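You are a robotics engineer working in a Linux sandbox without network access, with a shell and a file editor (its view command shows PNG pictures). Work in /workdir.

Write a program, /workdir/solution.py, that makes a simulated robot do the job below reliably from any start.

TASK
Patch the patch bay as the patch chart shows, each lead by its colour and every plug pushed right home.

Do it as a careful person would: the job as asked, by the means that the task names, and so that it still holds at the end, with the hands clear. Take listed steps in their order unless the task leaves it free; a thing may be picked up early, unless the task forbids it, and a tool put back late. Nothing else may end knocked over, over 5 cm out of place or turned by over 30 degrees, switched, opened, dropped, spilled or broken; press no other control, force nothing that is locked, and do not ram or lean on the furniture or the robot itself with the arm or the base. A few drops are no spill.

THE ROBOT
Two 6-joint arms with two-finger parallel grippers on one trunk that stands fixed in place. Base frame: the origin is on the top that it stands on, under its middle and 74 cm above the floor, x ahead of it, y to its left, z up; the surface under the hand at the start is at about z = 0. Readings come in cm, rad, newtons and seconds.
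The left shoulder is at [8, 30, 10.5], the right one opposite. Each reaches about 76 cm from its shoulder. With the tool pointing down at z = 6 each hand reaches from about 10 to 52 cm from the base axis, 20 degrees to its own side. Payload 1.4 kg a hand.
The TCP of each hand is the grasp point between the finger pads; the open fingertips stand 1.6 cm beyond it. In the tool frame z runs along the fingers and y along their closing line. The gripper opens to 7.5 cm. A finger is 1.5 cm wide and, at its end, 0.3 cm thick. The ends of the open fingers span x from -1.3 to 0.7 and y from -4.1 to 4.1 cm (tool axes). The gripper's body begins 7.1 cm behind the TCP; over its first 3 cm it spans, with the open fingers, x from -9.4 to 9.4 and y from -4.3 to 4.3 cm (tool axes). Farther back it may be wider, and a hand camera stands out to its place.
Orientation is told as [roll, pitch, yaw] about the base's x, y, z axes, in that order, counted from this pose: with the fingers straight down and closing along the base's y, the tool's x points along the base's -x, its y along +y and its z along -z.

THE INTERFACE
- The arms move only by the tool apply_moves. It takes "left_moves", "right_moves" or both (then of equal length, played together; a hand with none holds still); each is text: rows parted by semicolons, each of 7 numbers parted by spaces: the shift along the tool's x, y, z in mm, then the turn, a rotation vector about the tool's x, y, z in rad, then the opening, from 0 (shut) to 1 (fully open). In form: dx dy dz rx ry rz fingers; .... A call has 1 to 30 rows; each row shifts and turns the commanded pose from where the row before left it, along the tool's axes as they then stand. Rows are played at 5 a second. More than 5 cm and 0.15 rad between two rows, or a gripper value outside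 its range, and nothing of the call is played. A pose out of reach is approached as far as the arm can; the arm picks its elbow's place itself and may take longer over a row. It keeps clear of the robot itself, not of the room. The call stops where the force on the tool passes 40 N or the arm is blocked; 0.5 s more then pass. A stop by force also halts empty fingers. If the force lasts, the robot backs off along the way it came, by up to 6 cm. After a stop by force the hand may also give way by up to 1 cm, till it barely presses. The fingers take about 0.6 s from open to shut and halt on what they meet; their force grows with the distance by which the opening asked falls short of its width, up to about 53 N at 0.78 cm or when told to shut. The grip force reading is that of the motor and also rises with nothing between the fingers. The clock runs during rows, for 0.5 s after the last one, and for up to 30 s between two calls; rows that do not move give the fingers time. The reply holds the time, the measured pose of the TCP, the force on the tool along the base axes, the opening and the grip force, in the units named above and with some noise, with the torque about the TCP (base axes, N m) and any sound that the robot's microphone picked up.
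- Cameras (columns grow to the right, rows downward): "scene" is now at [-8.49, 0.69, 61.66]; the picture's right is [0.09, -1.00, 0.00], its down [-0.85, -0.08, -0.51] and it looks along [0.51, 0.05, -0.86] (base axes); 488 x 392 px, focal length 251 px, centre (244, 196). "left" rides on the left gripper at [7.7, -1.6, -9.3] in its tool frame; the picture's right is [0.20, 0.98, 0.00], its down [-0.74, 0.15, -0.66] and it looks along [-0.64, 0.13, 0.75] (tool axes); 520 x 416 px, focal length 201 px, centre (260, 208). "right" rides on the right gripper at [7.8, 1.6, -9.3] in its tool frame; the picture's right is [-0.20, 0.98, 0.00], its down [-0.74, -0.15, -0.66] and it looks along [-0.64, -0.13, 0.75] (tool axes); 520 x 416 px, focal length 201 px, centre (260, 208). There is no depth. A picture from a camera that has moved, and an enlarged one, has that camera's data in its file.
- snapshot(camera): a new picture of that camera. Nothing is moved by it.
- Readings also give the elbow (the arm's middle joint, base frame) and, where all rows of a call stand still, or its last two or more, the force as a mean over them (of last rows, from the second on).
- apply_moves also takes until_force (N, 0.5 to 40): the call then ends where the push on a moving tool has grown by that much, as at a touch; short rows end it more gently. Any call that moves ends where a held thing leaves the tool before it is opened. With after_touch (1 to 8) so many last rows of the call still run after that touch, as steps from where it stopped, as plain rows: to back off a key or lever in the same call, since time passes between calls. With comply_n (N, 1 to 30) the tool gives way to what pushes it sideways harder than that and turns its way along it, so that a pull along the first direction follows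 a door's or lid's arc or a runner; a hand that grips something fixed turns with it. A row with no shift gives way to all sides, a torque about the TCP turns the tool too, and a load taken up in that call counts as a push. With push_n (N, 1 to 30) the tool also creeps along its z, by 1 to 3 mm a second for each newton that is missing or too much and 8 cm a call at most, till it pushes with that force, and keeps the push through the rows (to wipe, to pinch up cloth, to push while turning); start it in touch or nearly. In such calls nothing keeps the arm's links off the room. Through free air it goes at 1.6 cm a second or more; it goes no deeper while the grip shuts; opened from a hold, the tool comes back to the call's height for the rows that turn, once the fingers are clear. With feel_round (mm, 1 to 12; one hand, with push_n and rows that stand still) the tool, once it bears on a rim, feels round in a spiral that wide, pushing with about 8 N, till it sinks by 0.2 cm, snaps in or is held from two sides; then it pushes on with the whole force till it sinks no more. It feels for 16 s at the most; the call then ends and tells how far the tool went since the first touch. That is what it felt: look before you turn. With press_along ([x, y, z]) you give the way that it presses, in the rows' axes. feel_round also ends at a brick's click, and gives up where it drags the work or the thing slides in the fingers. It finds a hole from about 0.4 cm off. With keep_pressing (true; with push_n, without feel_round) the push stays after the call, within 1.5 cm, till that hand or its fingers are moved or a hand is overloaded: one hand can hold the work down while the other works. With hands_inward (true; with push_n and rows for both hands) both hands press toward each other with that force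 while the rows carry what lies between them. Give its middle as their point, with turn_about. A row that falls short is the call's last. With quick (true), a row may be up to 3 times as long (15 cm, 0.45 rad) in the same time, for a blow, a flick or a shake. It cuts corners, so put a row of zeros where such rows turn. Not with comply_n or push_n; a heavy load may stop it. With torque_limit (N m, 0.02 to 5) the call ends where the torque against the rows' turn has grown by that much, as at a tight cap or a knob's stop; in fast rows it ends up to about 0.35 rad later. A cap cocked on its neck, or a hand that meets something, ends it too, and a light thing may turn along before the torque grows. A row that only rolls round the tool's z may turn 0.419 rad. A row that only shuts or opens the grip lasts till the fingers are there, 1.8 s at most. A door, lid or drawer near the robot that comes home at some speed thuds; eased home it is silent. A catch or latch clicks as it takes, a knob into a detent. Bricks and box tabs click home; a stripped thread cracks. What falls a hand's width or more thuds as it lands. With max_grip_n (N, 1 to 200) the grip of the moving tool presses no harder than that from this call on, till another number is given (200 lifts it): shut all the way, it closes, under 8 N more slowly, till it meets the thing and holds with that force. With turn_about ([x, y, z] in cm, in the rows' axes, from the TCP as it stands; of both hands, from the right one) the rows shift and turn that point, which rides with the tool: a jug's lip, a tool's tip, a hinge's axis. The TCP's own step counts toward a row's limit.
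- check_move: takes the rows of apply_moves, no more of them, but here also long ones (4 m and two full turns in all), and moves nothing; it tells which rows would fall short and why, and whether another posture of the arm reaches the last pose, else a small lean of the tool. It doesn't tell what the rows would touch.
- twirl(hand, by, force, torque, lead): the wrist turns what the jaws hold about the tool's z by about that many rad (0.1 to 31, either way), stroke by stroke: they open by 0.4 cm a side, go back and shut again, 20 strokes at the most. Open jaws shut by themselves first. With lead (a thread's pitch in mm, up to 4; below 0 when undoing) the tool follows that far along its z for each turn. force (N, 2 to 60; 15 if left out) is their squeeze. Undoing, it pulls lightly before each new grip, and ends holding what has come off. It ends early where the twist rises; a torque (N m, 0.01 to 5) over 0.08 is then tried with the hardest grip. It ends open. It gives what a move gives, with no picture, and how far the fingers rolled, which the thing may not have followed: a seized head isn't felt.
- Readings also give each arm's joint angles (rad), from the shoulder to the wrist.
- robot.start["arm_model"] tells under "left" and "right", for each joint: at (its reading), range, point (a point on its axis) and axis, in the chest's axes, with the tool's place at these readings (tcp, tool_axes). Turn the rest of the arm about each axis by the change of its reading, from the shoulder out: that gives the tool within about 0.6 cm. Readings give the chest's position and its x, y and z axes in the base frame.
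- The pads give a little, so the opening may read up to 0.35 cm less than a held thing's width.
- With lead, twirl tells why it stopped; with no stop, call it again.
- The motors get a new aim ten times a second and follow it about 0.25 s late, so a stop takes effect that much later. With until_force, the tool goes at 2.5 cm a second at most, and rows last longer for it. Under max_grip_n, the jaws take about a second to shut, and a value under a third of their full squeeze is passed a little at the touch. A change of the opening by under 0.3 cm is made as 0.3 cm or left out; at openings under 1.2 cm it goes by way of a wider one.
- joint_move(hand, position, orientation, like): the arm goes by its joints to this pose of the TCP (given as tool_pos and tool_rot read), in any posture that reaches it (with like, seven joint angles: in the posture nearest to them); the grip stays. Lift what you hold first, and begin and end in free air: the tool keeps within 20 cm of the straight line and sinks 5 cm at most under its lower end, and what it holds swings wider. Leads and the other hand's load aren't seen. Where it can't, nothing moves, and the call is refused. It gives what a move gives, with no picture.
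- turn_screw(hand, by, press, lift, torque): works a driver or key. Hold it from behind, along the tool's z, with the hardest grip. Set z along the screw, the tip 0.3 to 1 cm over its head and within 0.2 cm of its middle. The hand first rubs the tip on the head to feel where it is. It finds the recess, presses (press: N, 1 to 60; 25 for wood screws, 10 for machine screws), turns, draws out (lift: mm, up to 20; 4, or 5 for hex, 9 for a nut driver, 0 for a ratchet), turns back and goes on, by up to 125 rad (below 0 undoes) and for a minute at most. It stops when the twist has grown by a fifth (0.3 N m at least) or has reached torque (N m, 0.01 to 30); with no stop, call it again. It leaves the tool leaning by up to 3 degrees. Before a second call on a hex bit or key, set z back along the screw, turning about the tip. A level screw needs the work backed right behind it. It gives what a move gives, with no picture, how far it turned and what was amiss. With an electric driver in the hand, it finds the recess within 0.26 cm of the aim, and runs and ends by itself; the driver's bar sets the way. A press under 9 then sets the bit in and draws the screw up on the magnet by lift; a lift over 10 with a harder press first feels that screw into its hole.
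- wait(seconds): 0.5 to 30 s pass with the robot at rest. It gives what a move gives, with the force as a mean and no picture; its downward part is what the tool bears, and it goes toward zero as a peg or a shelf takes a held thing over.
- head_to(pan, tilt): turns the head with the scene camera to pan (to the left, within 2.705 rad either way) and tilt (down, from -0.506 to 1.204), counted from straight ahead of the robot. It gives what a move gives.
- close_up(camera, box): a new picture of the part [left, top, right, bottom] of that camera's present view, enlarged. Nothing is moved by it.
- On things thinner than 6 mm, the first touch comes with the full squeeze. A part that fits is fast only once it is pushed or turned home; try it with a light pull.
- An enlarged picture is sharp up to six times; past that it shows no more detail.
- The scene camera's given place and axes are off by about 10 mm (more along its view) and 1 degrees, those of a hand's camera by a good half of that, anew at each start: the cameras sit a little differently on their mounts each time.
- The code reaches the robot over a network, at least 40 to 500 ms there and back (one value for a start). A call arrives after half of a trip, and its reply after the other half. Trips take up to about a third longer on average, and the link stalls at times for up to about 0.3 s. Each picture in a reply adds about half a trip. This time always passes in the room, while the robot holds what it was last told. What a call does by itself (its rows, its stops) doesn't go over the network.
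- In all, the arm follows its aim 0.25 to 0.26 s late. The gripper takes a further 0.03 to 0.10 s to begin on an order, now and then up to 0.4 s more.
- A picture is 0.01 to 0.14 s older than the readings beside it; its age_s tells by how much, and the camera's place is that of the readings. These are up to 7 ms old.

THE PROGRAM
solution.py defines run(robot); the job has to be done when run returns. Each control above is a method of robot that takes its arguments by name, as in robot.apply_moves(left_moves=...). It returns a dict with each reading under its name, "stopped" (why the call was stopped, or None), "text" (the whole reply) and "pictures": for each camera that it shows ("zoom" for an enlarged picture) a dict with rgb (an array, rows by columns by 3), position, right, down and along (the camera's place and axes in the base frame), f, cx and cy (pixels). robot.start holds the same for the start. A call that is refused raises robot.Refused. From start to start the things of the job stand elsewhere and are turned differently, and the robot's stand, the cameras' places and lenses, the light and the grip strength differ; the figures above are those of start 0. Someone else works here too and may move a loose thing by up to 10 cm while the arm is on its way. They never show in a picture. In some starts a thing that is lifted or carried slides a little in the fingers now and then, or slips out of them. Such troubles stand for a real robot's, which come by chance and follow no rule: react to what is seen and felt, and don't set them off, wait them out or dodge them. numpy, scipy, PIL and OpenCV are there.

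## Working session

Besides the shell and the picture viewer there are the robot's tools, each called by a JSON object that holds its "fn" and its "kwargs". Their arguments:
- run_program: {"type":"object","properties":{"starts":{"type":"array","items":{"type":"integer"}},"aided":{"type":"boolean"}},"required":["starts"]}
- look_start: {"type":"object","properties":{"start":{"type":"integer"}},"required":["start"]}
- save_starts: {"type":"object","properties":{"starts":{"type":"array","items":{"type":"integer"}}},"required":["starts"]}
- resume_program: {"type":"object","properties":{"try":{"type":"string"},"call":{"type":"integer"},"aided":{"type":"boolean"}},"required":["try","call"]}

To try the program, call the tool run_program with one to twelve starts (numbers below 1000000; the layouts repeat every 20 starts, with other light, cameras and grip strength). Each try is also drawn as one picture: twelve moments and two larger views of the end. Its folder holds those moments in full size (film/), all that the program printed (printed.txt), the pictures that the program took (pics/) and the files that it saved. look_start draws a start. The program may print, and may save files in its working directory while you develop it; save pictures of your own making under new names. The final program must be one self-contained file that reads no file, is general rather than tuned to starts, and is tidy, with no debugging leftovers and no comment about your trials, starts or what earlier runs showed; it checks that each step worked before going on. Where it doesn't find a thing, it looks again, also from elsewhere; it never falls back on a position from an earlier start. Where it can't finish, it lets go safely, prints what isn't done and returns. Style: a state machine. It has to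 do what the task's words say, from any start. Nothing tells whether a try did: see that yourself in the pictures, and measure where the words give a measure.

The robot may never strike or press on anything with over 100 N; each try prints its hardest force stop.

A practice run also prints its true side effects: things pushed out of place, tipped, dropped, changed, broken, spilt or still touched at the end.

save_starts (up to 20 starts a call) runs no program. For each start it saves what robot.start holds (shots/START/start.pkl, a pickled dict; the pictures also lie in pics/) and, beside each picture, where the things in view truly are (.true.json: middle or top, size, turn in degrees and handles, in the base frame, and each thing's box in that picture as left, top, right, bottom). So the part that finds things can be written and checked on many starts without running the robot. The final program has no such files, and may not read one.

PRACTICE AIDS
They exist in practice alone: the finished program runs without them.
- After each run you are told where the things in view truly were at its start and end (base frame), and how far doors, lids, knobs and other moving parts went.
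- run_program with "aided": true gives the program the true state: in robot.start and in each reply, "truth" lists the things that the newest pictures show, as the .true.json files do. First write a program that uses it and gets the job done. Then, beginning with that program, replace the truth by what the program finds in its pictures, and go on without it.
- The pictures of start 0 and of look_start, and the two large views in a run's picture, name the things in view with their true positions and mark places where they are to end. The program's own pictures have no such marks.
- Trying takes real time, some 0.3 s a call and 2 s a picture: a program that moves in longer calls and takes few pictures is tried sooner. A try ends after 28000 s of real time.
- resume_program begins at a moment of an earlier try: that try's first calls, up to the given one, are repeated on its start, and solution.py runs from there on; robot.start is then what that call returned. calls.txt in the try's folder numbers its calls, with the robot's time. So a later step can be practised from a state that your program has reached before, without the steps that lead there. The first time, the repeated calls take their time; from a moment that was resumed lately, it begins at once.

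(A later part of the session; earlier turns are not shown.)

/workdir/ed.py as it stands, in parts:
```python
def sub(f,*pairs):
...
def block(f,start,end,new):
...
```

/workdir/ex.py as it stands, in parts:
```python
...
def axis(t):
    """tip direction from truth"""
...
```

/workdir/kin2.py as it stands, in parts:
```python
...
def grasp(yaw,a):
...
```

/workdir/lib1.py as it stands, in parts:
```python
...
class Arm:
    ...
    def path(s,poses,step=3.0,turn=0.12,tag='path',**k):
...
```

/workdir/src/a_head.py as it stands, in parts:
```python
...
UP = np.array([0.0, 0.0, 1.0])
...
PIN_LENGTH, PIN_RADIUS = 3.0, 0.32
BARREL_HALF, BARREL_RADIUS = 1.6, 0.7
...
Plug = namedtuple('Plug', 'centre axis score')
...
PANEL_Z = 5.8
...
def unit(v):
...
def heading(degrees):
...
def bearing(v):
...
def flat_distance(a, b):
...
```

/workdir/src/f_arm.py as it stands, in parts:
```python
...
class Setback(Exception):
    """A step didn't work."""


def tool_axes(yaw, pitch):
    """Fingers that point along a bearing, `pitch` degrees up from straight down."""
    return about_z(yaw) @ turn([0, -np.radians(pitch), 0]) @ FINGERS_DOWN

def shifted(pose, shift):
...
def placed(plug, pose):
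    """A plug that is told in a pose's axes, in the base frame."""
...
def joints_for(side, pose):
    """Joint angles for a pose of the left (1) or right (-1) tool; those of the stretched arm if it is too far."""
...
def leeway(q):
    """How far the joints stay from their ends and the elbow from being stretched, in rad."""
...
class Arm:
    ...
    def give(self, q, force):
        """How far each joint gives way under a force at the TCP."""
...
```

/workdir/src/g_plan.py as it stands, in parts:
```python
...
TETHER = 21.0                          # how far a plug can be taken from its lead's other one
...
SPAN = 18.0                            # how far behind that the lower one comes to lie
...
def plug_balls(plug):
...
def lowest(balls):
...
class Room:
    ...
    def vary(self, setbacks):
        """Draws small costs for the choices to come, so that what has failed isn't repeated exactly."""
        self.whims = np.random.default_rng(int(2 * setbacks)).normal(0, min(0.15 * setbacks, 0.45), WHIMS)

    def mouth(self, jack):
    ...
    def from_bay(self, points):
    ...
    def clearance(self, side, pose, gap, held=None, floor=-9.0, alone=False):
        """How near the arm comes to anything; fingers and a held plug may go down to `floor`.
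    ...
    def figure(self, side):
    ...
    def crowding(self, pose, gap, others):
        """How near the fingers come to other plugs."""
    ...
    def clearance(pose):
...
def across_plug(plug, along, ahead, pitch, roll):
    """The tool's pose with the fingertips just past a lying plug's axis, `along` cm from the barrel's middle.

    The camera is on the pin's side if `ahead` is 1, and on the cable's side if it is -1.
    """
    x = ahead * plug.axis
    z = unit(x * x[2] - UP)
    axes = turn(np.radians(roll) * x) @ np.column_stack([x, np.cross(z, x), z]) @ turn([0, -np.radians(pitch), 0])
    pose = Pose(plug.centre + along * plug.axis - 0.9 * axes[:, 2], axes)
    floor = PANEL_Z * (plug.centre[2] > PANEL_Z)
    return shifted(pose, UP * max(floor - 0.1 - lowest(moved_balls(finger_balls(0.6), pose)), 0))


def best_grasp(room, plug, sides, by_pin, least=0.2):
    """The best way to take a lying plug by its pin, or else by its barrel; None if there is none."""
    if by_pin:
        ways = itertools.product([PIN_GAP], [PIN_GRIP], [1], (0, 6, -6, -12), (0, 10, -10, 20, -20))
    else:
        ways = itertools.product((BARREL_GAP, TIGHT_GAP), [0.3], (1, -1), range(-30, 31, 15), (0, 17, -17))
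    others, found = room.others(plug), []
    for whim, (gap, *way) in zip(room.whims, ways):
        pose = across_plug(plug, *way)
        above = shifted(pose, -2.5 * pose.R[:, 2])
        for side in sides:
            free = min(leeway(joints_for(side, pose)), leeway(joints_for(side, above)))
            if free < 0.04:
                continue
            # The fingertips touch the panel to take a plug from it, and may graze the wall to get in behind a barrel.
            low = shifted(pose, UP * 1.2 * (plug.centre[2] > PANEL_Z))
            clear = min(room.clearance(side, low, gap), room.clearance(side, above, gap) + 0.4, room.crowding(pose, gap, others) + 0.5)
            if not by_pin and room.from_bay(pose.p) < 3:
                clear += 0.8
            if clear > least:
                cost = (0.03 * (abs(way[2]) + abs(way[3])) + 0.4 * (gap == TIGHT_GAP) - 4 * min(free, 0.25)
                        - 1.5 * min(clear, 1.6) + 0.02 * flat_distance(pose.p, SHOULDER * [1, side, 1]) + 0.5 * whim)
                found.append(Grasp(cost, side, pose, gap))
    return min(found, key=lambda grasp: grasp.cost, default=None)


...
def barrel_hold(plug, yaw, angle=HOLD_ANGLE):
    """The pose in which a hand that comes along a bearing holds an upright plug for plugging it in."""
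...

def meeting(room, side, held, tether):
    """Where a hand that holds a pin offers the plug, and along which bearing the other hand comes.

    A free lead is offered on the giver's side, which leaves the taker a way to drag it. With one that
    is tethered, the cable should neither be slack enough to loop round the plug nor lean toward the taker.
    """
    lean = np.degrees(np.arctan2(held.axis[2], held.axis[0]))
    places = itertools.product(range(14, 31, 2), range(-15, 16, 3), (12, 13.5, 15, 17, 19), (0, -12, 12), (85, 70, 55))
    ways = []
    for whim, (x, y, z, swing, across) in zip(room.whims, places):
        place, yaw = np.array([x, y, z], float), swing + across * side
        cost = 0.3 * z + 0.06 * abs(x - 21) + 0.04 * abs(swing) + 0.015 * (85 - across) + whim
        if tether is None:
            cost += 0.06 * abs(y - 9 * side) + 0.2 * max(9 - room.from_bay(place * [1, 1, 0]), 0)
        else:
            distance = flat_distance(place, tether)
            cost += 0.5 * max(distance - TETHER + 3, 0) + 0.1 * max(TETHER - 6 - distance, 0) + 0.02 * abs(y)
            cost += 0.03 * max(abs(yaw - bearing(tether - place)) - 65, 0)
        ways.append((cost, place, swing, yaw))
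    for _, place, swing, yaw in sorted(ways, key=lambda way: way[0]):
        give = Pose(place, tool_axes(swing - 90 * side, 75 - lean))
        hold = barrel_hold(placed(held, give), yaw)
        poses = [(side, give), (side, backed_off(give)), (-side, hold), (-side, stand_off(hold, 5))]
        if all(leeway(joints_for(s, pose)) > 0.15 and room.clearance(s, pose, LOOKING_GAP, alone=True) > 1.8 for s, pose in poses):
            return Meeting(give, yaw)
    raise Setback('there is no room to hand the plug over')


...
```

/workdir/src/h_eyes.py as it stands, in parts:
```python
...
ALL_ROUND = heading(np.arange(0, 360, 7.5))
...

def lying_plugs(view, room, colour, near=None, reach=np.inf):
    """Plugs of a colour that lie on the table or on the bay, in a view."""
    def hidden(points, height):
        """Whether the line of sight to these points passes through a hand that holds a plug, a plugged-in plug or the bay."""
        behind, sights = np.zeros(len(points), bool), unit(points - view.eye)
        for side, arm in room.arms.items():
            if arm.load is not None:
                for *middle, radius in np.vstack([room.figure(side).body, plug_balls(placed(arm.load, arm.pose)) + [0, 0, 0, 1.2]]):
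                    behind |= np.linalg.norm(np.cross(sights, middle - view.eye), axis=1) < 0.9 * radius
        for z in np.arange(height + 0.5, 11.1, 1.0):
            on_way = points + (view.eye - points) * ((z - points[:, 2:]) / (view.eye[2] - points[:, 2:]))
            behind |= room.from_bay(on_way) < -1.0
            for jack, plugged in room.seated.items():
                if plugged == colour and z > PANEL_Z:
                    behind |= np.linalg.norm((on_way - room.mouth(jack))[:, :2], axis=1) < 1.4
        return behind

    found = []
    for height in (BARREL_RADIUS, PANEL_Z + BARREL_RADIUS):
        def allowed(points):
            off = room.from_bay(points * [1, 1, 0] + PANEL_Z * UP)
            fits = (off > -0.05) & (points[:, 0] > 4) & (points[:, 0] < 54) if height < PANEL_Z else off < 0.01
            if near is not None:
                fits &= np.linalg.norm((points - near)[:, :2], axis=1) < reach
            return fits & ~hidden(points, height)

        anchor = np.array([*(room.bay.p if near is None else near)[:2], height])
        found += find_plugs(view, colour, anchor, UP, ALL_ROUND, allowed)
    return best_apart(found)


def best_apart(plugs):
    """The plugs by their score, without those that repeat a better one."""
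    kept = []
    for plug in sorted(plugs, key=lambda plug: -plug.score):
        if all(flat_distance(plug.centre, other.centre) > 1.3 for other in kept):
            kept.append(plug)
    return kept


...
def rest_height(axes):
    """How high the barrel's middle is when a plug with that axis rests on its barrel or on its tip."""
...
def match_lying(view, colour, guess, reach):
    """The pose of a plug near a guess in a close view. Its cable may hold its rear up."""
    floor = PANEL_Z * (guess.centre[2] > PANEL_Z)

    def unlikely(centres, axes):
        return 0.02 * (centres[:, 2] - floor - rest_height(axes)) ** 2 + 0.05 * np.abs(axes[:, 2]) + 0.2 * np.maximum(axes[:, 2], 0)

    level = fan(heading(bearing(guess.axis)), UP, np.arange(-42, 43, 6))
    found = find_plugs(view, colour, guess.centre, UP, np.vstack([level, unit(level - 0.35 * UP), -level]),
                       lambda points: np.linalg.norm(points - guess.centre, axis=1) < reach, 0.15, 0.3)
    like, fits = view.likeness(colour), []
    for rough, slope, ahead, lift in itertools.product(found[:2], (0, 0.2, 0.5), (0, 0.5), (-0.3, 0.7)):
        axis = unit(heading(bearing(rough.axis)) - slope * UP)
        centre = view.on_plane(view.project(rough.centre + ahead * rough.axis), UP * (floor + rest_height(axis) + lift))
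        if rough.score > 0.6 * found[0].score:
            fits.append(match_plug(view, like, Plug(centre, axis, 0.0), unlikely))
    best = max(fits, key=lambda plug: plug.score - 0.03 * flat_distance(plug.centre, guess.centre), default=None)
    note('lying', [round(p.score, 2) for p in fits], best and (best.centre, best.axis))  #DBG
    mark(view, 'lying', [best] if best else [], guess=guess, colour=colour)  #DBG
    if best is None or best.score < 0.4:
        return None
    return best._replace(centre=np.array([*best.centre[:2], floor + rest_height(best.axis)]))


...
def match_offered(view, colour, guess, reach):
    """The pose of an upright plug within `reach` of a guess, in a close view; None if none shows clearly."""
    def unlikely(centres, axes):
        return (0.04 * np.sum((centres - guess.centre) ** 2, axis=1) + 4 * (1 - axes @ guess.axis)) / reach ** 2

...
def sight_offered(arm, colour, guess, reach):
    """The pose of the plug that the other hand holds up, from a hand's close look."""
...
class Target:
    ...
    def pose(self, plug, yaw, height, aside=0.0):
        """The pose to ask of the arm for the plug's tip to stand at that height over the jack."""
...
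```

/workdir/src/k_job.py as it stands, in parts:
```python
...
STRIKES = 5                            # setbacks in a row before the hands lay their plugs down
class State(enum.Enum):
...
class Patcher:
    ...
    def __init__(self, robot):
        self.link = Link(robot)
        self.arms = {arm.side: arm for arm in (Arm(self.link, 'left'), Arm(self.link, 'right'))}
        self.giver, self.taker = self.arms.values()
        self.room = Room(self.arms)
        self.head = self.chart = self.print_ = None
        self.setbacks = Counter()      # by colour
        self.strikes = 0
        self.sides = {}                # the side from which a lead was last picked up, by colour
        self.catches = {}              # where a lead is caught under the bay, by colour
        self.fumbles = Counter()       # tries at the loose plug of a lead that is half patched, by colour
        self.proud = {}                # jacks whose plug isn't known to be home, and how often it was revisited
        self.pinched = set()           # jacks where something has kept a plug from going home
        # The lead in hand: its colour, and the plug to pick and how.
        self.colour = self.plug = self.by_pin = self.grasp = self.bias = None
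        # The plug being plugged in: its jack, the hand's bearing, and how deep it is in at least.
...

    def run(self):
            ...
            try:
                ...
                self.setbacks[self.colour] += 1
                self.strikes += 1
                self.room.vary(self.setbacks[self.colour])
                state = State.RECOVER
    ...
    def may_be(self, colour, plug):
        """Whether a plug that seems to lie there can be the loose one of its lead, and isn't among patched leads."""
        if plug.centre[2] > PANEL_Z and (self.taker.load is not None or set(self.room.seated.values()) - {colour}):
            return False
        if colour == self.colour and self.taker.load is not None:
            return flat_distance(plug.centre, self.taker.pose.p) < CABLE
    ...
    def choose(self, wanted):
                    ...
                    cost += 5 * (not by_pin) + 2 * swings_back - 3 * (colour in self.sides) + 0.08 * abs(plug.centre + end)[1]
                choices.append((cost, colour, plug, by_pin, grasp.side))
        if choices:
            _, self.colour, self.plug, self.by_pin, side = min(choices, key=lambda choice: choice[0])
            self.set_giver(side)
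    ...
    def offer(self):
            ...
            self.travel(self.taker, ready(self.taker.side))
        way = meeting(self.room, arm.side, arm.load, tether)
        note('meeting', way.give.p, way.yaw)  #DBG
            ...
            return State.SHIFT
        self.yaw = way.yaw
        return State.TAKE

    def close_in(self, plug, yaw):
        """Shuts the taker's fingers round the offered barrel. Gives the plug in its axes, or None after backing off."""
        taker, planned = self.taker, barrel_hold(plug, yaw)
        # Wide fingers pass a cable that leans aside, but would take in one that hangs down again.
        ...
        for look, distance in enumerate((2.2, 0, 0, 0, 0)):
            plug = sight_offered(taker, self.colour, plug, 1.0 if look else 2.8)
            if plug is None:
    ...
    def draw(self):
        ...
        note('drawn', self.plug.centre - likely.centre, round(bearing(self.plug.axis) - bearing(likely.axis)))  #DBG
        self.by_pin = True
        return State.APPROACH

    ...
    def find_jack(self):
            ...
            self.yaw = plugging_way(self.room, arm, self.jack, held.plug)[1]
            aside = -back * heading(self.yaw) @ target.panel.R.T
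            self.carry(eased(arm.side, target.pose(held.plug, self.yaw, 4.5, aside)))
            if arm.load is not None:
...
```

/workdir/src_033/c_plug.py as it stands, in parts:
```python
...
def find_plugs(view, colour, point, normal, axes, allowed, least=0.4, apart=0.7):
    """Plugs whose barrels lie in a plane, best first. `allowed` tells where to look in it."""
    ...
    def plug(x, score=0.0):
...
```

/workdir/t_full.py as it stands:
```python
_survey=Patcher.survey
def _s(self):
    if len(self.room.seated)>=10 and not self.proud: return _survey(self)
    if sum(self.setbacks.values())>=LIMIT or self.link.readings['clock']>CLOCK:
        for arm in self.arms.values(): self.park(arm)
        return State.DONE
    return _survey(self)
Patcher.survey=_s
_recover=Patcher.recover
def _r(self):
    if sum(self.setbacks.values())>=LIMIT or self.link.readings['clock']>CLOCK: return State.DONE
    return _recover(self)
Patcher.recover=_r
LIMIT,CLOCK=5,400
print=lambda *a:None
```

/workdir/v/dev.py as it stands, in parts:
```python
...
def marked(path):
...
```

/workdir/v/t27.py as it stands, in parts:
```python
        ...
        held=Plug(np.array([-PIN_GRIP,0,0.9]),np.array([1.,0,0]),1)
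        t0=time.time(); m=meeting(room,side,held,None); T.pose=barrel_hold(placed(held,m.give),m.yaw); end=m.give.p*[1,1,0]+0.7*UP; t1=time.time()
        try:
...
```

View /workdir/v/a.png

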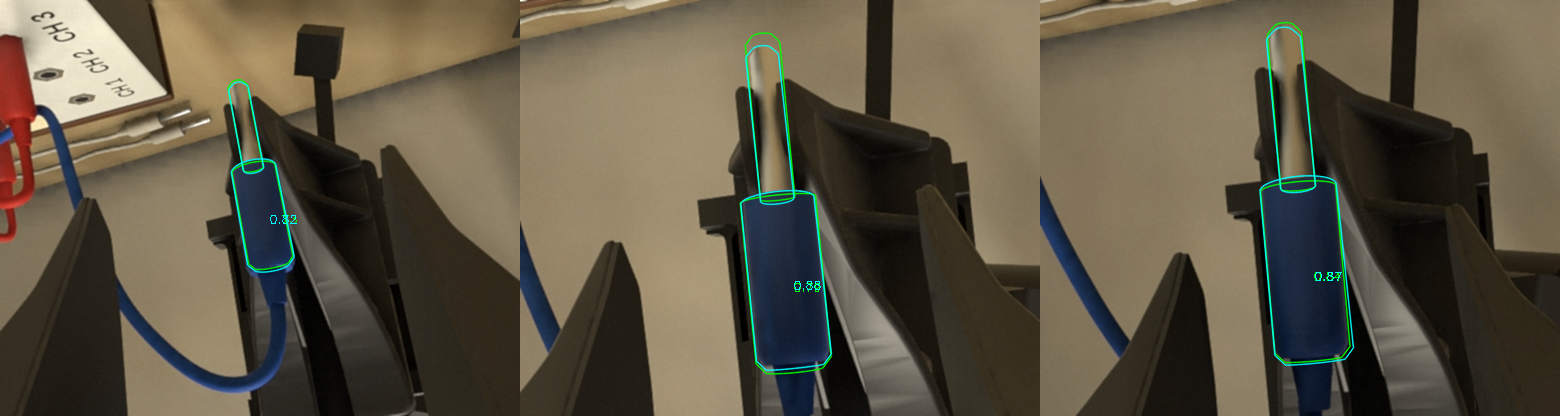

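```bash
cd /workdir; awk '/pic 8 /,/pic 20 /' runs/036_start61/log.txt | grep -v "^  mv" | cut -c1-330; rm -f v/a.png; python mt.py v/a.png 3 1 runs/036_start61/m{009,010,011,012,013,014}_*.jpg
```

```text
  pic 8 bay
  pic 9 survey
  pic 10 survey
loose ((r (38.60 20.50 0.70) 172 0.93) (r (37.50 16.20 0.70) 172 0.92) (b (24.60 23.20 0.70) 180 0.94) (b (24.40 18.80 0.70) 180 0.89) (y (34.50 -26.80 0.70) -90 0.84) (y (18.50 -16.10 0.70) 172 0.83) (g (27.30 -35.40 0.70) 165 0.92) (g (28.50 -31.10 0.70) 165 0.91) (w (29.40 -14.70 6.50) 172 0.77) (w (40.20 34.10 0.70) -173 0.7
catches {'white': array([ 31.39, -14.98,   0.  ])}
===== APPROACH white None 59.90
grasp False -2.80 right [ 29.11 -14.68   7.4 ] [ 0.  0. -1.] 2.80 bias [0. 0. 0.]
  pic 11 hover
hover (((1.40 0.30 0.00) -8 0.51))
===== PICK white None 72.30
grasp False -2.80 right [ 29.11 -14.68   7.4 ] [ 0.  0. -1.] 2.80 bias [1.39 0.26 0.  ]
lying (0.69 0.77 0.77 0.76 0.77 0.76 0.78 0.76 0.77 0.77 0.76 0.77) ([ 30.41 -13.98   8.09] [-0.92  0.03 -0.39])
  pic 12 lying
grasp False -2.90 right [ 28.78 -14.7    8.64] [ 0.39 -0.01 -0.92] 2.80 bias [1.   0.74 0.  ]
lying (0.65 0.70 0.69 0.70 0.70 0.70 0.69 0.70 0.75 0.75 0.75 0.75) ([ 29.04 -13.76   8.75] [-0.67 -0.13 -0.73])
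  pic 13 lying
grasp False -2.90 right [ 28.56 -14.89   9.87] [ 0.71  0.14 -0.69] 2.80 bias [-0.37  0.96  0.  ]
lying (0.74 0.80 0.74 0.80 0.75 0.81 0.75 0.81 0.69 0.74 0.70 0.65 0.77 0.72 0.77 0.70 0.72 0.71 0.70 0.71 0.64 0.60 0.70 0.67) ([ 32.96 -12.6    9.49] [ 0.81  0.11 -0.58])
  pic 14 lying
grasp False -1.20 right [ 33.3  -12.78   9.49] [-0.11  0.24 -0.96] 2.80 bias [0. 0. 0.]
grasp False -1.20 right [ 33.3  -12.78   9.49] [-0.11  0.24 -0.96] 2.80 bias [0. 0. 0.]
lying (0.52 0.51 0.53 0.51 0.53 0.50 0.51 0.48 0.49 0.51 0.52 0.51 0.44 0.41 0.43 0.41 0.41 0.41 0.40 0.40 0.42 0.42 0.42 0.44) ([ 34.23 -13.72   6.71] [-0.79 -0.55 -0.26])
  pic 15 lying
grasp False -2.80 right [ 32.53 -12.9    8.12] [ 0.22  0.15 -0.96] 2.80 bias [ 1.27 -1.12 -0.  ]
lying (0.55 0.55 0.54 0.55 0.49 0.55 0.50 0.55 0.55 0.55 0.55 0.55 0.51 0.50 0.42 0.45 0.50 0.49 0.40 0.44 0.44 0.51 0.44 0.44) ([ 34.33 -14.32   6.95] [-0.12 -0.97 -0.19])
  pic 16 lying
grasp False -2.80 right [ 32.9  -13.07   7.84] [ 0.02  0.19 -0.98] 2.80 bias [ 1.37 -1.71 -0.  ]
lying (0.57 0.53 0.58 0.58 0.54 0.54 0.58 0.58 0.57 0.47 0.58 0.52 0.54 0.52 0.55 0.55 0.50 0.48 0.54 0.47 0.52 0.52 0.52 0.45) ([ 34.34 -14.07   5.6 ] [ 0.01 -1.   -0.02])
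  pic 17 lying
grasp False -2.80 right [ 32.96 -12.92   7.42] [-0.    0.02 -1.  ] 2.80 bias [ 1.38 -1.47 -0.  ]
SETBACK PICK the right hand hasn't got the white plug: its fingers are 0.0 cm apart
===== RECOVER white None 110.50
===== SURVEY white None 121.10
scene bay [36.29 -3.31  5.8 ] -7.30 23.60
  pic 18 bay
  pic 19 survey
  pic 20 survey
```

View /workdir/v/a.png

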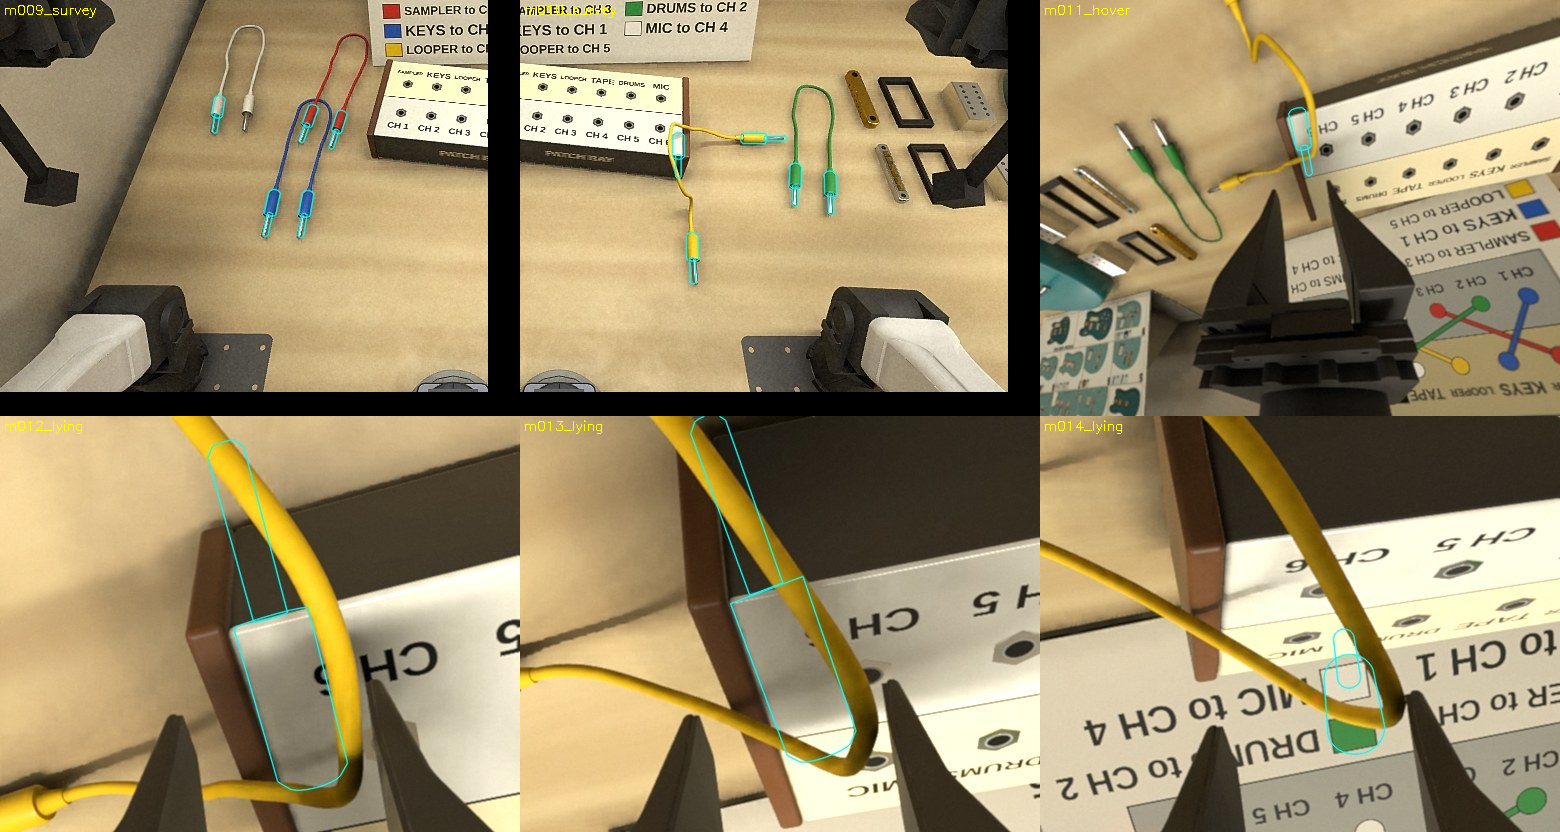

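```bash
cd /workdir; cat > /tmp/e1.py <<'EOF'
import sys; sys.path.insert(0,'/workdir')
from ed import *
block('h_eyes.py','def lying_plugs(','def best_apart(','''def lying_plugs(view, room, colour, near=None, reach=np.inf):
    """Plugs of a colour that lie on the table, in a view."""
    def hidden(points):
        """Whether the line of sight to these points passes through a hand that holds a plug, a plugged-in plug or the bay."""
        behind, sights = np.zeros(len(points), bool), unit(points - view.eye)
        for side, arm in room.arms.items():
            if arm.load is not None:
                for *middle, radius in np.vstack([room.figure(side).body, plug_balls(placed(arm.load, arm.pose)) + [0, 0, 0, 1.2]]):
                    behind |= np.linalg.norm(np.cross(sights, middle - view.eye), axis=1) < 0.9 * radius
        for z in (*np.arange(1.0, 11.1), PANEL_Z):
            on_way = points + (view.eye - points) * ((z - points[:, 2:]) / (view.eye[2] - points[:, 2:]))
            behind |= room.from_bay(on_way * [1, 1, 0] + UP) < -0.6 if z <= PANEL_Z else False
            for jack, plugged in room.seated.items():
                if plugged == colour and z > PANEL_Z:
                    behind |= np.linalg.norm((on_way - room.mouth(jack))[:, :2], axis=1) < 1.4
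        return behind

    def allowed(points):
        fits = (room.from_bay(points) > -0.05) & (points[:, 0] > 4) & (points[:, 0] < 54)
        return fits & (np.linalg.norm((points - middle)[:, :2], axis=1) < reach) & ~hidden(points)

    middle = np.array([*(room.bay.p if near is None else near)[:2], BARREL_RADIUS])
    return best_apart(find_plugs(view, colour, middle, UP, ALL_ROUND, allowed))


''')
sub('h_eyes.py','''                for *middle, radius in np.vstack([room.figure(side).body, plug_balls(placed(arm.load, arm.pose)) + [0, 0, 0, 1.2]]):
                    behind |= np.linalg.norm(np.cross(sights, middle - view.eye), axis=1) < 0.9 * radius''','''                for ball in np.vstack([room.figure(side).body, plug_balls(placed(arm.load, arm.pose)) + [0, 0, 0, 1.2]]):
                    behind |= np.linalg.norm(np.cross(sights, ball[:3] - view.eye), axis=1) < 0.9 * ball[3]''',
'''            behind |= room.from_bay(on_way * [1, 1, 0] + UP) < -0.6 if z <= PANEL_Z else False
''','''            behind |= (z <= PANEL_Z) & (room.from_bay(on_way * [1, 1, 0] + UP) < -0.6)
''',
'''    floor = PANEL_Z * (guess.centre[2] > PANEL_Z)

''','','(centres[:, 2] - floor - rest_height(axes))','(centres[:, 2] - rest_height(axes))','UP * (floor + rest_height(axis) + lift)','UP * (rest_height(axis) + lift)',
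'floor + rest_height(best.axis)','rest_height(best.axis)',
'''        return (0.04 * np.sum((centres - guess.centre) ** 2, axis=1) + 4 * (1 - axes @ guess.axis)) / reach ** 2''',
'''        """The outline hardly tells how the plug leans toward the camera, so that is kept near the guess."""
        return 0.04 * np.sum((centres - guess.centre) ** 2, axis=1) / reach ** 2 + 1 - axes @ guess.axis + 1.5 * ((axes - guess.axis) @ sight) ** 2''')
sub('g_plan.py','''    floor = PANEL_Z * (plug.centre[2] > PANEL_Z)
    return shifted(pose, UP * max(floor - 0.1 - lowest(''','''    return shifted(pose, UP * max(-0.1 - lowest(''',
'''            # The fingertips touch the panel to take a plug from it, and may graze the wall to get in behind a barrel.
            low = shifted(pose, UP * 1.2 * (plug.centre[2] > PANEL_Z))
            clear = min(room.clearance(side, low, gap), room.clearance(side, above, gap) + 0.4, room.crowding(pose, gap, others) + 0.5)
''','''            clear = min(room.clearance(side, pose, gap), room.clearance(side, above, gap) + 0.4, room.crowding(pose, gap, others) + 0.5)
            # The fingertips may graze the bay's wall to get in behind a barrel.
''')
sub('f_arm.py','''    """A step didn't work."""
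''','''    """A step didn't work."""


class BadHold(Setback):
    """It can't work with the plug held as it is."""
''')
sub('k_job.py','''        """Whether a plug that seems to lie there can be the loose one of its lead, and isn't among patched leads."""
        if plug.centre[2] > PANEL_Z and (self.taker.load is not None or set(self.room.seated.values()) - {colour}):
            return False
''','''        """Whether a plug that seems to lie there can be the loose one of its lead."""
''',
'''                self.strikes += 1
''','''                self.strikes += STRIKES if isinstance(trouble, BadHold) else 1
''',
'''            aside = -back * heading(self.yaw) @ target.panel.R.T
''','''            if leeway(joints_for(arm.side, target.pose(held.plug, self.yaw, -PIN_LENGTH))) < 0:
                raise BadHold(f"the {arm.hand} hand doesn't reach the jack")
            aside = -back * heading(self.yaw) @ target.panel.R.T
''',
'''    def close_in(self, plug, yaw):''','''    def close_in(self, offered, yaw):''',
'''        taker, planned = self.taker, barrel_hold(plug, yaw)''','''        taker, plug, planned = self.taker, offered, barrel_hold(offered, yaw)''',
'''            plug = sight_offered(taker, self.colour, plug, 1.0 if look else 2.8)''','''            plug = sight_offered(taker, self.colour, plug._replace(axis=unit(plug.axis + offered.axis)), 1.0 if look else 2.8)''')
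EOF
python /tmp/e1.py; cat > v/t30.py <<'EOF'
exec(open('/workdir/v/dev.py').read())
note=mark=lambda *a,**k:None
res=[]
for f in sorted(glob.glob('runs/03[467]_*/m*_offer.pkl')):
    v,d=marked(f[:-10]); 
    if d['reach']<2: continue
    g=Plug(*d['guess']); p=d['plugs'][0]; q=match_offered(v,d['colour'],g,2.8)
    a=lambda p:round(np.degrees(np.arccos(-p.axis[2])))
    print(f[5:-10],d['colour'],a(g),'old',a(p),'%.2f'%p.score,'new',*((a(q),'%.2f'%q.score,(q.centre-p.centre).round(1)) if q else (None,)))
EOF
python v/t30.py
```

```text
034_start41/m013 yellow 16 old 16 0.94 new 17 0.94 [-0.  0.  0.]
034_start41/m031 yellow 16 old 20 0.94 new 19 0.95 [ 0. -0.  0.]
034_start41/m048 red 16 old 25 0.88 new 19 0.88 [0.  0.2 0. ]
034_start41/m070 red 16 old 16 0.93 new 17 0.94 [-0. -0. -0.]
034_start44/m028 blue 16 old 16 -0.00 new None
034_start44/m029 blue 16 old 12 0.05 new None
034_start44/m030 blue 16 old 23 0.31 new None
034_start44/m031 blue 15 old 15 -0.00 new None
034_start44/m032 blue 15 old 15 -0.00 new None
034_start44/m033 blue 15 old 34 0.20 new None
034_start44/m034 blue 16 old 16 -0.00 new None
034_start44/m035 blue 16 old 17 0.02 new None
034_start44/m036 blue 16 old 16 -0.00 new None
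034_start49/m008 yellow 16 old 16 0.91 new 17 0.92 [ 0. -0. -0.]
034_start49/m035 yellow 16 old 19 0.91 new 19 0.91 [ 0. -0. -0.]
034_start49/m040 yellow 16 old 11 0.92 new 12 0.92 [ 0. -0. -0.]
034_start49/m045 yellow 16 old 13 0.93 new 15 0.94 [0. 0. 0.]
034_start49/m050 yellow 15 old 11 0.89 new 12 0.91 [ 0. -0. -0.]
034_start49/m055 yellow 14 old 9 0.93 new 9 0.93 [ 0. -0. -0.]
034_start49/m060 yellow 14 old 8 0.95 new 11 0.94 [ 0.  0. -0.]
034_start49/m065 yellow 15 old 10 0.89 new 11 0.90 [-0.  0.  0.]
034_start49/m070 yellow 16 old 17 0.87 new 14 0.87 [ 0.1 -0.1 -0. ]
034_start49/m075 yellow 16 old 10 0.94 new 10 0.94 [-0. -0. -0.]
034_start49/m080 yellow 15 old 9 0.90 new 11 0.90 [-0.  0.  0.]
034_start49/m085 yellow 15 old 6 0.91 new 12 0.91 [ 0.1 -0.1 -0. ]
034_start49/m090 yellow 15 old 10 0.92 new 10 0.92 [-0.  0. -0.]
034_start49/m095 yellow 15 old 7 0.89 new 10 0.90 [-0.   0.1  0. ]
034_start49/m100 yellow 15 old 7 0.92 new 9 0.93 [-0.  0.  0.]
034_start49/m105 yellow 14 old 10 0.93 new 10 0.93 [-0.  0. -0.]
034_start54/m008 red 16 old 11 0.93 new 15 0.94 [ 0.  0. -0.]
034_start54/m034 red 16 old 19 0.93 new 18 0.93 [ 0.  0. -0.]
034_start54/m066 yellow 15 old 18 0.95 new 18 0.95 [ 0. -0.  0.]
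036_start52/m008 yellow 15 old 14 0.94 new 15 0.94 [ 0.  -0.1 -0. ]
036_start52/m026 yellow 16 old 13 0.96 new 17 0.97 [-0.  0.  0.]
036_start52/m044 green 15 old 18 0.91 new 18 0.90 [-0.  0.  0.]
036_start52/m072 white 16 old 19 0.85 new 16 0.84 [0.  0.1 0. ]
036_start52/m088 white 16 old 21 0.88 new 18 0.88 [0.  0.1 0. ]
036_start52/m111 blue 16 old 15 0.94 new 15 0.94 [-0. -0.  0.]
036_start52/m116 blue 15 old 11 0.95 new 11 0.94 [ 0.  0. -0.]
036_start52/m121 blue 15 old 12 0.94 new 13 0.95 [ 0.  -0.2  0. ]
036_start52/m126 blue 15 old 9 0.92 new 10 0.91 [-0. -0.  0.]
036_start52/m131 blue 15 old 7 0.92 new 8 0.94 [-0. -0.  0.]
036_start52/m136 blue 14 old 7 0.96 new 9 0.94 [-0.  0. -0.]
036_start55/m013 green 15 old 17 0.88 new 18 0.87 [-0.   0.1  0. ]
036_start55/m030 green 16 old 16 0.80 new 16 0.79 [-0.  0.  0.]
036_start55/m048 red 15 old 32 0.86 new 19 0.85 [0.  0.2 0. ]
036_start55/m073 red 15 old 17 0.81 new 16 0.81 [ 0.   0.1 -0. ]
036_start55/m091 yellow 15 old 17 0.94 new 15 0.95 [ 0.  -0.1 -0. ]
036_start55/m123 yellow 15 old 16 0.82 new 11 0.77 [-0.1 -0.3  0. ]
036_start55/m149 yellow 15 old 13 0.93 new 13 0.93 [ 0.  0. -0.]
036_start61/m024 yellow 15 old 13 0.95 new 13 0.95 [ 0. -0. -0.]
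036_start61/m045 yellow 16 old 17 0.96 new 18 0.96 [-0.  0.  0.]
036_start61/m063 red 15 old 18 0.91 new 17 0.91 [0. 0. 0.]
036_start61/m081 red 16 old 20 0.80 new 19 0.80 [ 0.  0. -0.]
036_start61/m100 blue 16 old 18 0.93 new 13 0.91 [ 0.   0.2 -0. ]
036_start61/m116 blue 16 old 34 0.83 new 16 0.86 [0.1 0.4 0.1]
036_start61/m214 blue 15 old 19 0.90 new 16 0.89 [ 0.  -0.1 -0. ]
036_start61/m243 green 16 old 22 0.93 new 18 0.91 [ 0.  -0.1  0. ]
036_start69/m008 yellow 15 old 11 0.95 new 12 0.95 [-0.  0. -0.]
036_start69/m024 yellow 16 old 20 0.92 new 20 0.92 [-0.  0.  0.]
036_start69/m042 green 16 old 17 0.89 new 17 0.89 [-0. -0. -0.]
036_start69/m060 green 17 old 30 0.87 new 20 0.88 [ 0.  -0.   0.1]
036_start69/m078 blue 16 old 6 0.87 new 15 0.87 [-0.  -0.2  0. ]
036_start69/m102 blue 16 old 19 0.90 new 18 0.90 [ 0.  0. -0.]
036_start69/m125 red 15 old 14 0.94 new 15 0.94 [-0.  0. -0.]
036_start69/m149 red 15 old 11 0.80 new 10 0.80 [-0.1  0.1  0.1]
037_start50/m008 red 16 old 14 0.89 new 15 0.89 [ 0.  0. -0.]
037_start51/m008 red 15 old 18 0.95 new 18 0.94 [ 0. -0.  0.]
037_start53/m008 yellow 16 old 18 0.96 new 19 0.95 [ 0. -0. -0.]
037_start56/m008 yellow 15 old 14 0.95 new 15 0.95 [ 0. -0. -0.]
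```

```bash
cd /workdir; awk '/pic 109 /,/pic 126 /' runs/036_start52/log.txt | cut -c1-150; rm -f v/a.png; python mt.py v/a.png 4 0.75 runs/036_start52/m{107,111,112,113,114,115,116,120}_*.jpg
```

```text
  pic 109 hover
hover (((0.40 -0.10 -0.00) 142 0.77) ((-7.20 5.20 -0.00) 142 0.73))
===== PICK blue (1 3) 582.50
grasp True -2.50 left [19.81  0.32  1.6 ] [ 0.08 -0.06 -0.99] 2.20 bias [ 0.42 -0.07 -0.  ]
  mv 585.3 l [20.04  0.18  4.21] lag [-0.14  0.19  0.03] F [ 2 -4  0] gap 3.47
lying (0.93 0.92 0.92 0.92 0.92 0.92 0.92 0.92 0.92 0.90 0.92 0.84) ([23.28 -1.44  0.81] [-0.76  0.64 -0.13])
  pic 110 lying
grasp True -2.70 left [19.95  0.47  1.53] [ 0.1  -0.08 -0.99] 2.20 bias [0.1  0.82 0.  ]
  mv 588.8 l [20.05  1.31  1.79] lag [-0.13  0.23 -1.17] F [ 1 -2  9] gap 2.18
  mv 590.4 l [20.13  1.34  1.78] lag [-0.21  0.2  -1.16] F [ 1 -3  8] gap 0.49
  mv 591.6 l [19.96  1.48  4.44] lag [ 0.16 -0.3   0.67] F [ 1  0 -4] gap 0.49
===== OFFER blue (1 3) 591.60
meeting [18.  6. 12.] 85
  mv 595.5 l [18.23  6.36 11.34] lag [-0.3  -0.27  0.71] F [ 3 -3  0] gap 0.49
===== TAKE blue (1 3) 595.50
  mv 600.7 r [18.12 -1.3  14.84] lag [-0.45  0.18 -0.43] F [ 1 -1  2] gap 5.96
sight (0.94 0.55 0.94 0.54) [-0.12 -0.71 -0.38] [ 0.05  0.25 -0.97]
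  pic 111 offer
offer [-3.08  0.33  3.52] [ 0.51 -0.07  0.86]
  mv 603.0 r [18.31  0.39 14.45] lag [-0.19  0.85  0.6 ] F [ 0 -6 -2] gap 3.46
sight (0.93 0.93 0.94 0.88) [ 0.02 -0.07  0.05] [ 0.05  0.27 -0.96]
  pic 112 offer
offer [-2.2   0.37  1.9 ] [0.48 0.01 0.88]
  mv 605.0 r [18.26  1.86 14.28] lag [0.05 1.5  1.04] F [-1 -6 -2] gap 3.46
sight (0.89 0.90 0.88 0.90) [ 0.41  0.81 -0.07] [ 0.03  0.27 -0.96]
  pic 113 offer
offer [-1.88 -0.15  1.36] [0.46 0.03 0.89]
  mv 607.1 r [18.2   2.67 14.3 ] lag [0.58 1.47 0.97] F [ -4 -10  -3] gap 3.46
sight (0.94 0.93 0.93 0.82) [ 0.09 -0.1   0.16] [ 0.05  0.25 -0.97]
  pic 114 offer
offer [-1.32 -0.39  0.65] [ 0.48 -0.04  0.88]
  mv 609.2 r [18.15  2.77 14.71] lag [0.66 1.18 1.58] F [ 0 -5 -4] gap 3.46
sight (0.93 0.93 0.78 0.93) [0.   0.01 0.25] [ 0.06  0.24 -0.97]
  pic 115 offer
offer [-1.14 -0.47  0.73] [ 0.5  -0.03  0.87]
  mv 611.1 r [18.2   2.95 14.75] lag [0.67 1.14 0.92] F [ -2 -11  -5] gap 3.46
  mv 612.6 r [18.71  1.56 17.39] lag [-1.01 -3.15 -2.43] F [1 2 4] gap 3.46
  mv 614.4 r [16.72 -0.14 16.48] lag [-0.12 -0.75 -0.16] F [ 1  0 -2] gap 5.96
sight (0.94 0.95 0.49 0.94) [ 0.4  -0.23 -0.51] [ 0.07  0.18 -0.98]
  pic 116 offer
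offer [-2.02 -0.86  4.32] [ 0.58 -0.11  0.81]
  mv 616.6 r [17.99  1.56 15.21] lag [0.17 0.37 0.26] F [-1 -6 -4] gap 3.55
sight (0.97 0.97 0.97 0.89) [ 0.03 -0.17  0.11] [ 0.07  0.17 -0.98]
  pic 117 offer
offer [-1.57 -0.1   1.77] [ 0.55 -0.    0.83]
  mv 618.8 r [18.37  2.78 14.99] lag [0.53 1.05 0.73] F [-3 -8 -3] gap 3.55
sight (0.96 0.96 0.95 0.96) [ 0.26  0.08 -0.04] [ 0.06  0.19 -0.98]
  pic 118 offer
offer [-0.93 -0.37  0.84] [0.51 0.   0.86]
  mv 620.7 r [18.57  2.87 15.05] lag [0.69 1.01 0.64] F [-4 -4  1] gap 3.55
sight (0.96 0.96 0.96 0.96) [0.22 0.01 0.  ] [ 0.05  0.17 -0.98]
  pic 119 offer
offer [-0.85 -0.42  0.82] [0.52 0.   0.85]
  mv 622.6 r [18.63  2.99 15.14] lag [0.79 0.79 0.87] F [-3 -3  0] gap 3.55
sight (0.95 0.95 0.95 0.94) [ 0.11  0.05 -0.03] [ 0.05  0.18 -0.98]
  pic 120 offer
offer [-0.73 -0.5   0.88] [ 0.52 -0.01  0.85]
  mv 624.5 r [18.88  3.19 15.16] lag [0.96 0.64 0.5 ] F [-6 -6 -1] gap 3.55
  mv 626.2 r [17.72  0.97 16.9 ] lag [-1.26 -2.22 -1.34] F [2 2 3] gap 3.55
  mv 628.4 r [19.48 -0.93 14.87] lag [ 0.02 -0.04  0.55] F [-5 -4 -5] gap 5.96
sight (0.94 0.94 0.47 0.93) [-0.04  0.   -0.3 ] [ 0.05  0.2  -0.98]
  pic 121 offer
offer [-3.81  0.14  3.6 ] [ 0.57 -0.04  0.82]
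  mv 630.7 r [19.14  1.07 14.74] lag [-0.13  1.01  0.74] F [-1 -4 -2] gap 3.55
sight (0.92 0.91 0.92 0.60) [-0.03 -0.11  0.03] [ 0.06  0.17 -0.98]
  pic 122 offer
offer [-2.49  0.24  1.89] [ 0.57 -0.    0.82]
  mv 633.0 r [18.55  2.23 14.7 ] lag [-0.    1.91  1.01] F [-1 -8 -4] gap 3.55
sight (0.92 0.91 0.91 0.91) [ 0.02  0.01 -0.01] [ 0.05  0.17 -0.98]
  pic 123 offer
offer [-1.65 -0.16  0.96] [ 0.52 -0.01  0.85]
  mv 635.0 r [18.44  2.5  14.89] lag [-0.25  1.3   1.06] F [ 3 -4  0] gap 3.55
sight (0.94 0.94 0.94 0.94) [0.   0.18 0.05] [ 0.04  0.21 -0.98]
  pic 124 offer
offer [-1.45 -0.26  1.04] [ 0.51 -0.01  0.86]
  mv 637.0 r [18.36  3.06 14.9 ] lag [0.04 1.36 0.9 ] F [ -2 -11  -3] gap 3.55
sight (0.96 0.97 0.96 0.91) [-0.02  0.18  0.07] [ 0.04  0.18 -0.98]
  pic 125 offer
offer [-1.19 -0.29  0.75] [ 0.54 -0.01  0.84]
  mv 639.0 r [18.3   3.3  14.96] lag [0.03 1.29 0.91] F [ -1 -12  -4] gap 3.55
  mv 640.6 r [19.28  2.04 17.18] lag [-0.09 -3.45 -1.72] F [2 4 4] gap 3.55
SETBACK TAKE the right hand doesn't get round the blue plug
===== RECOVER blue (1 3) 640.60
  mv 641.5 r [19.24  2.18 17.06] lag [ 0.04 -0.14  0.12] F [-3 -3 -3] gap 3.55
  mv 642.7 r [19.31  2.31 17.12] lag [-0.03 -0.27  0.06] F [-1 -1  1] gap 2.54
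  mv 644.1 r [20.37 -1.35 19.92] lag [-0.35 -0.72  0.41] F [-1  1 -3] gap 2.54
  mv 650.1 r [ 26.03 -30.07  31.73] lag [-0.16  0.08  0.29] F [0 4 0] gap 2.54
  mv 650.9 l [18.23  6.38 11.76] lag [ 0.05 -0.02 -0.02] F [ 1 -1  0] gap 0.49
===== OFFER blue (1 3) 650.90
meeting [20.  6. 12.] 85
  mv 652.4 l [19.69  5.9  11.71] lag [ 0.59 -0.03  0.54] F [-4  0 -3] gap 0.49
===== TAKE blue (1 3) 652.40
  mv 657.6 r [19.11 -1.77 14.69] lag [-0.09  0.3   0.25] F [ 1 -1  2] gap 6.05
sight (0.92 0.88 0.59 0.92) [-0.19 -0.17 -0.33] [ 0.07  0.13 -0.99]
  pic 126 offer
```

View /workdir/v/a.png

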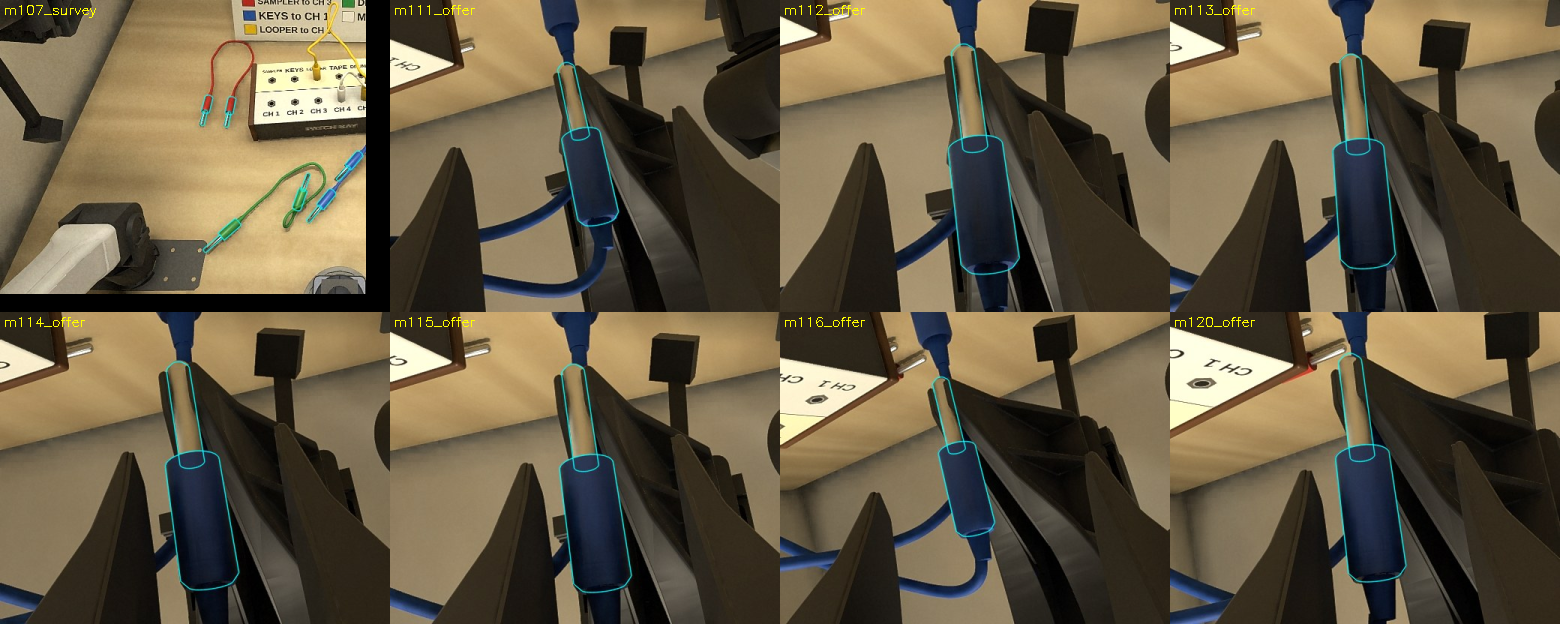

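```bash
cd /workdir; cat > /tmp/e1.py <<'EOF'
import sys; sys.path.insert(0,'/workdir')
from ed import *
block('g_plan.py','def meeting(room','    for _, place, swing, yaw in sorted(','''def meeting(room, side, held, end, tethered):
    """Where a hand that holds a pin offers the plug, and along which bearing the other hand comes.

    The cable, whose other plug is at `end`, should neither be slack enough to loop round nor lean toward the taker.
    """
    lean = np.degrees(np.arctan2(held.axis[2], held.axis[0]))
    places = itertools.product(range(14, 31, 2), range(-15, 16, 3), (12, 13.5, 15, 17, 19), (0, -12, 12), (85, 70, 55))
    ways = []
    for whim, (x, y, z, swing, across) in zip(room.whims, places):
        place, yaw = np.array([x, y, z], float), swing + across * side
        distance = flat_distance(place, end)
        cost = (0.3 * z + 0.06 * abs(x - 21) + 0.04 * abs(swing) + 0.015 * (85 - across) + whim
                + 1.8 * max(0.42 - heading(yaw) @ heading(bearing(end - place)), 0))
        if tethered:
            cost += 0.5 * max(distance - TETHER + 3, 0) + 0.1 * max(TETHER - 6 - distance, 0) + 0.02 * abs(y)
        else:
            cost += 0.15 * max(SPAN - distance, 0) + 0.03 * abs(y - 6 * side) + 0.2 * max(9 - room.from_bay(place * [1, 1, 0]), 0)
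        ways.append((cost, place, swing, yaw))
''')
sub('g_plan.py','min(0.15 * setbacks, 0.45)','min(0.2 * setbacks, 0.45)')
sub('k_job.py','way = meeting(self.room, arm.side, arm.load, tether)','way = meeting(self.room, arm.side, arm.load, self.end if tether is None else tether, tether is not None)',
'self.yaw = way.yaw','self.yaw, self.end = way.yaw, way.give.p',
'self.bias = None','self.bias = self.end = None','# The lead in hand: its colour, and the plug to pick and how.','# The lead in hand: its colour, the plug to pick and how, and where the rest of it lies.',
'choices.append((cost, colour, plug, by_pin, grasp.side))','choices.append((cost, colour, plug, by_pin, grasp.side, end))',
'_, self.colour, self.plug, self.by_pin, side = min(','_, self.colour, self.plug, self.by_pin, side, self.end = min(',
'''        self.by_pin = True
        return State.APPROACH''','''        self.end, self.by_pin = end.p, True
        return State.APPROACH''')
EOF
python /tmp/e1.py; sed -i 's/meeting(room,side,held,None)/meeting(room,side,held,np.array([35,25*side,0]),False)/' v/t27.py; sed -i 's/^LIMIT,CLOCK=.*/LIMIT,CLOCK=8,1500/' t_full.py; cp t_full.py t.py; ./build.sh t.py; timeout 550 python v/mock.py "[1,4,13,15]" 0.1
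```

```text
1 1646 35s Not done: green in back jack 5, green in front jack 2 [('The yellow plug has come out of its jack.', 4), ("PICK: the green plug isn't under the hand", 4), ('The red plug has come out of its jack.', 2), ('The blue plug has come out of its jack.', 2)]
4 767 21s All leads are patched. [("PICK: the yellow plug isn't under the hand", 1), ("TAKE: the right hand doesn't get round the blue plug", 1), ("PICK: the blue plug isn't under the hand", 1), ('OFFER: a move was cut short: the force', 1)]
13 764 16s All leads are patched. [('TAKE: a move was cut short: the force', 1), ("PICK: the yellow plug isn't under the hand", 1), ('The yellow plug has come out of its jack.', 1)]
15 777 26s All leads are patched. [('AIM: a move was cut short: the force', 1), ('TAKE: a move was cut short: the force', 1), ("TAKE: the right hand doesn't get round the blue plug", 1)]
Counter({'APPROACH': 78, 'PICK': 78, 'SURVEY': 61, 'OFFER': 52, 'AIM': 52, 'TAKE': 51, 'ENTER': 50, 'PRESS': 50, 'RELEASE': 49, 'SHIFT': 23, 'DRAW': 23, 'RECOVER': 19, 'SET_UP': 4, 'FREE': 3, 'REGRIP': 3, 'REVISIT': 2, 'PULL': 2})
[[-0.16  2.74  8.28 11.25 11.31]
 [16.9  17.52 18.61 25.33 28.59]]
```

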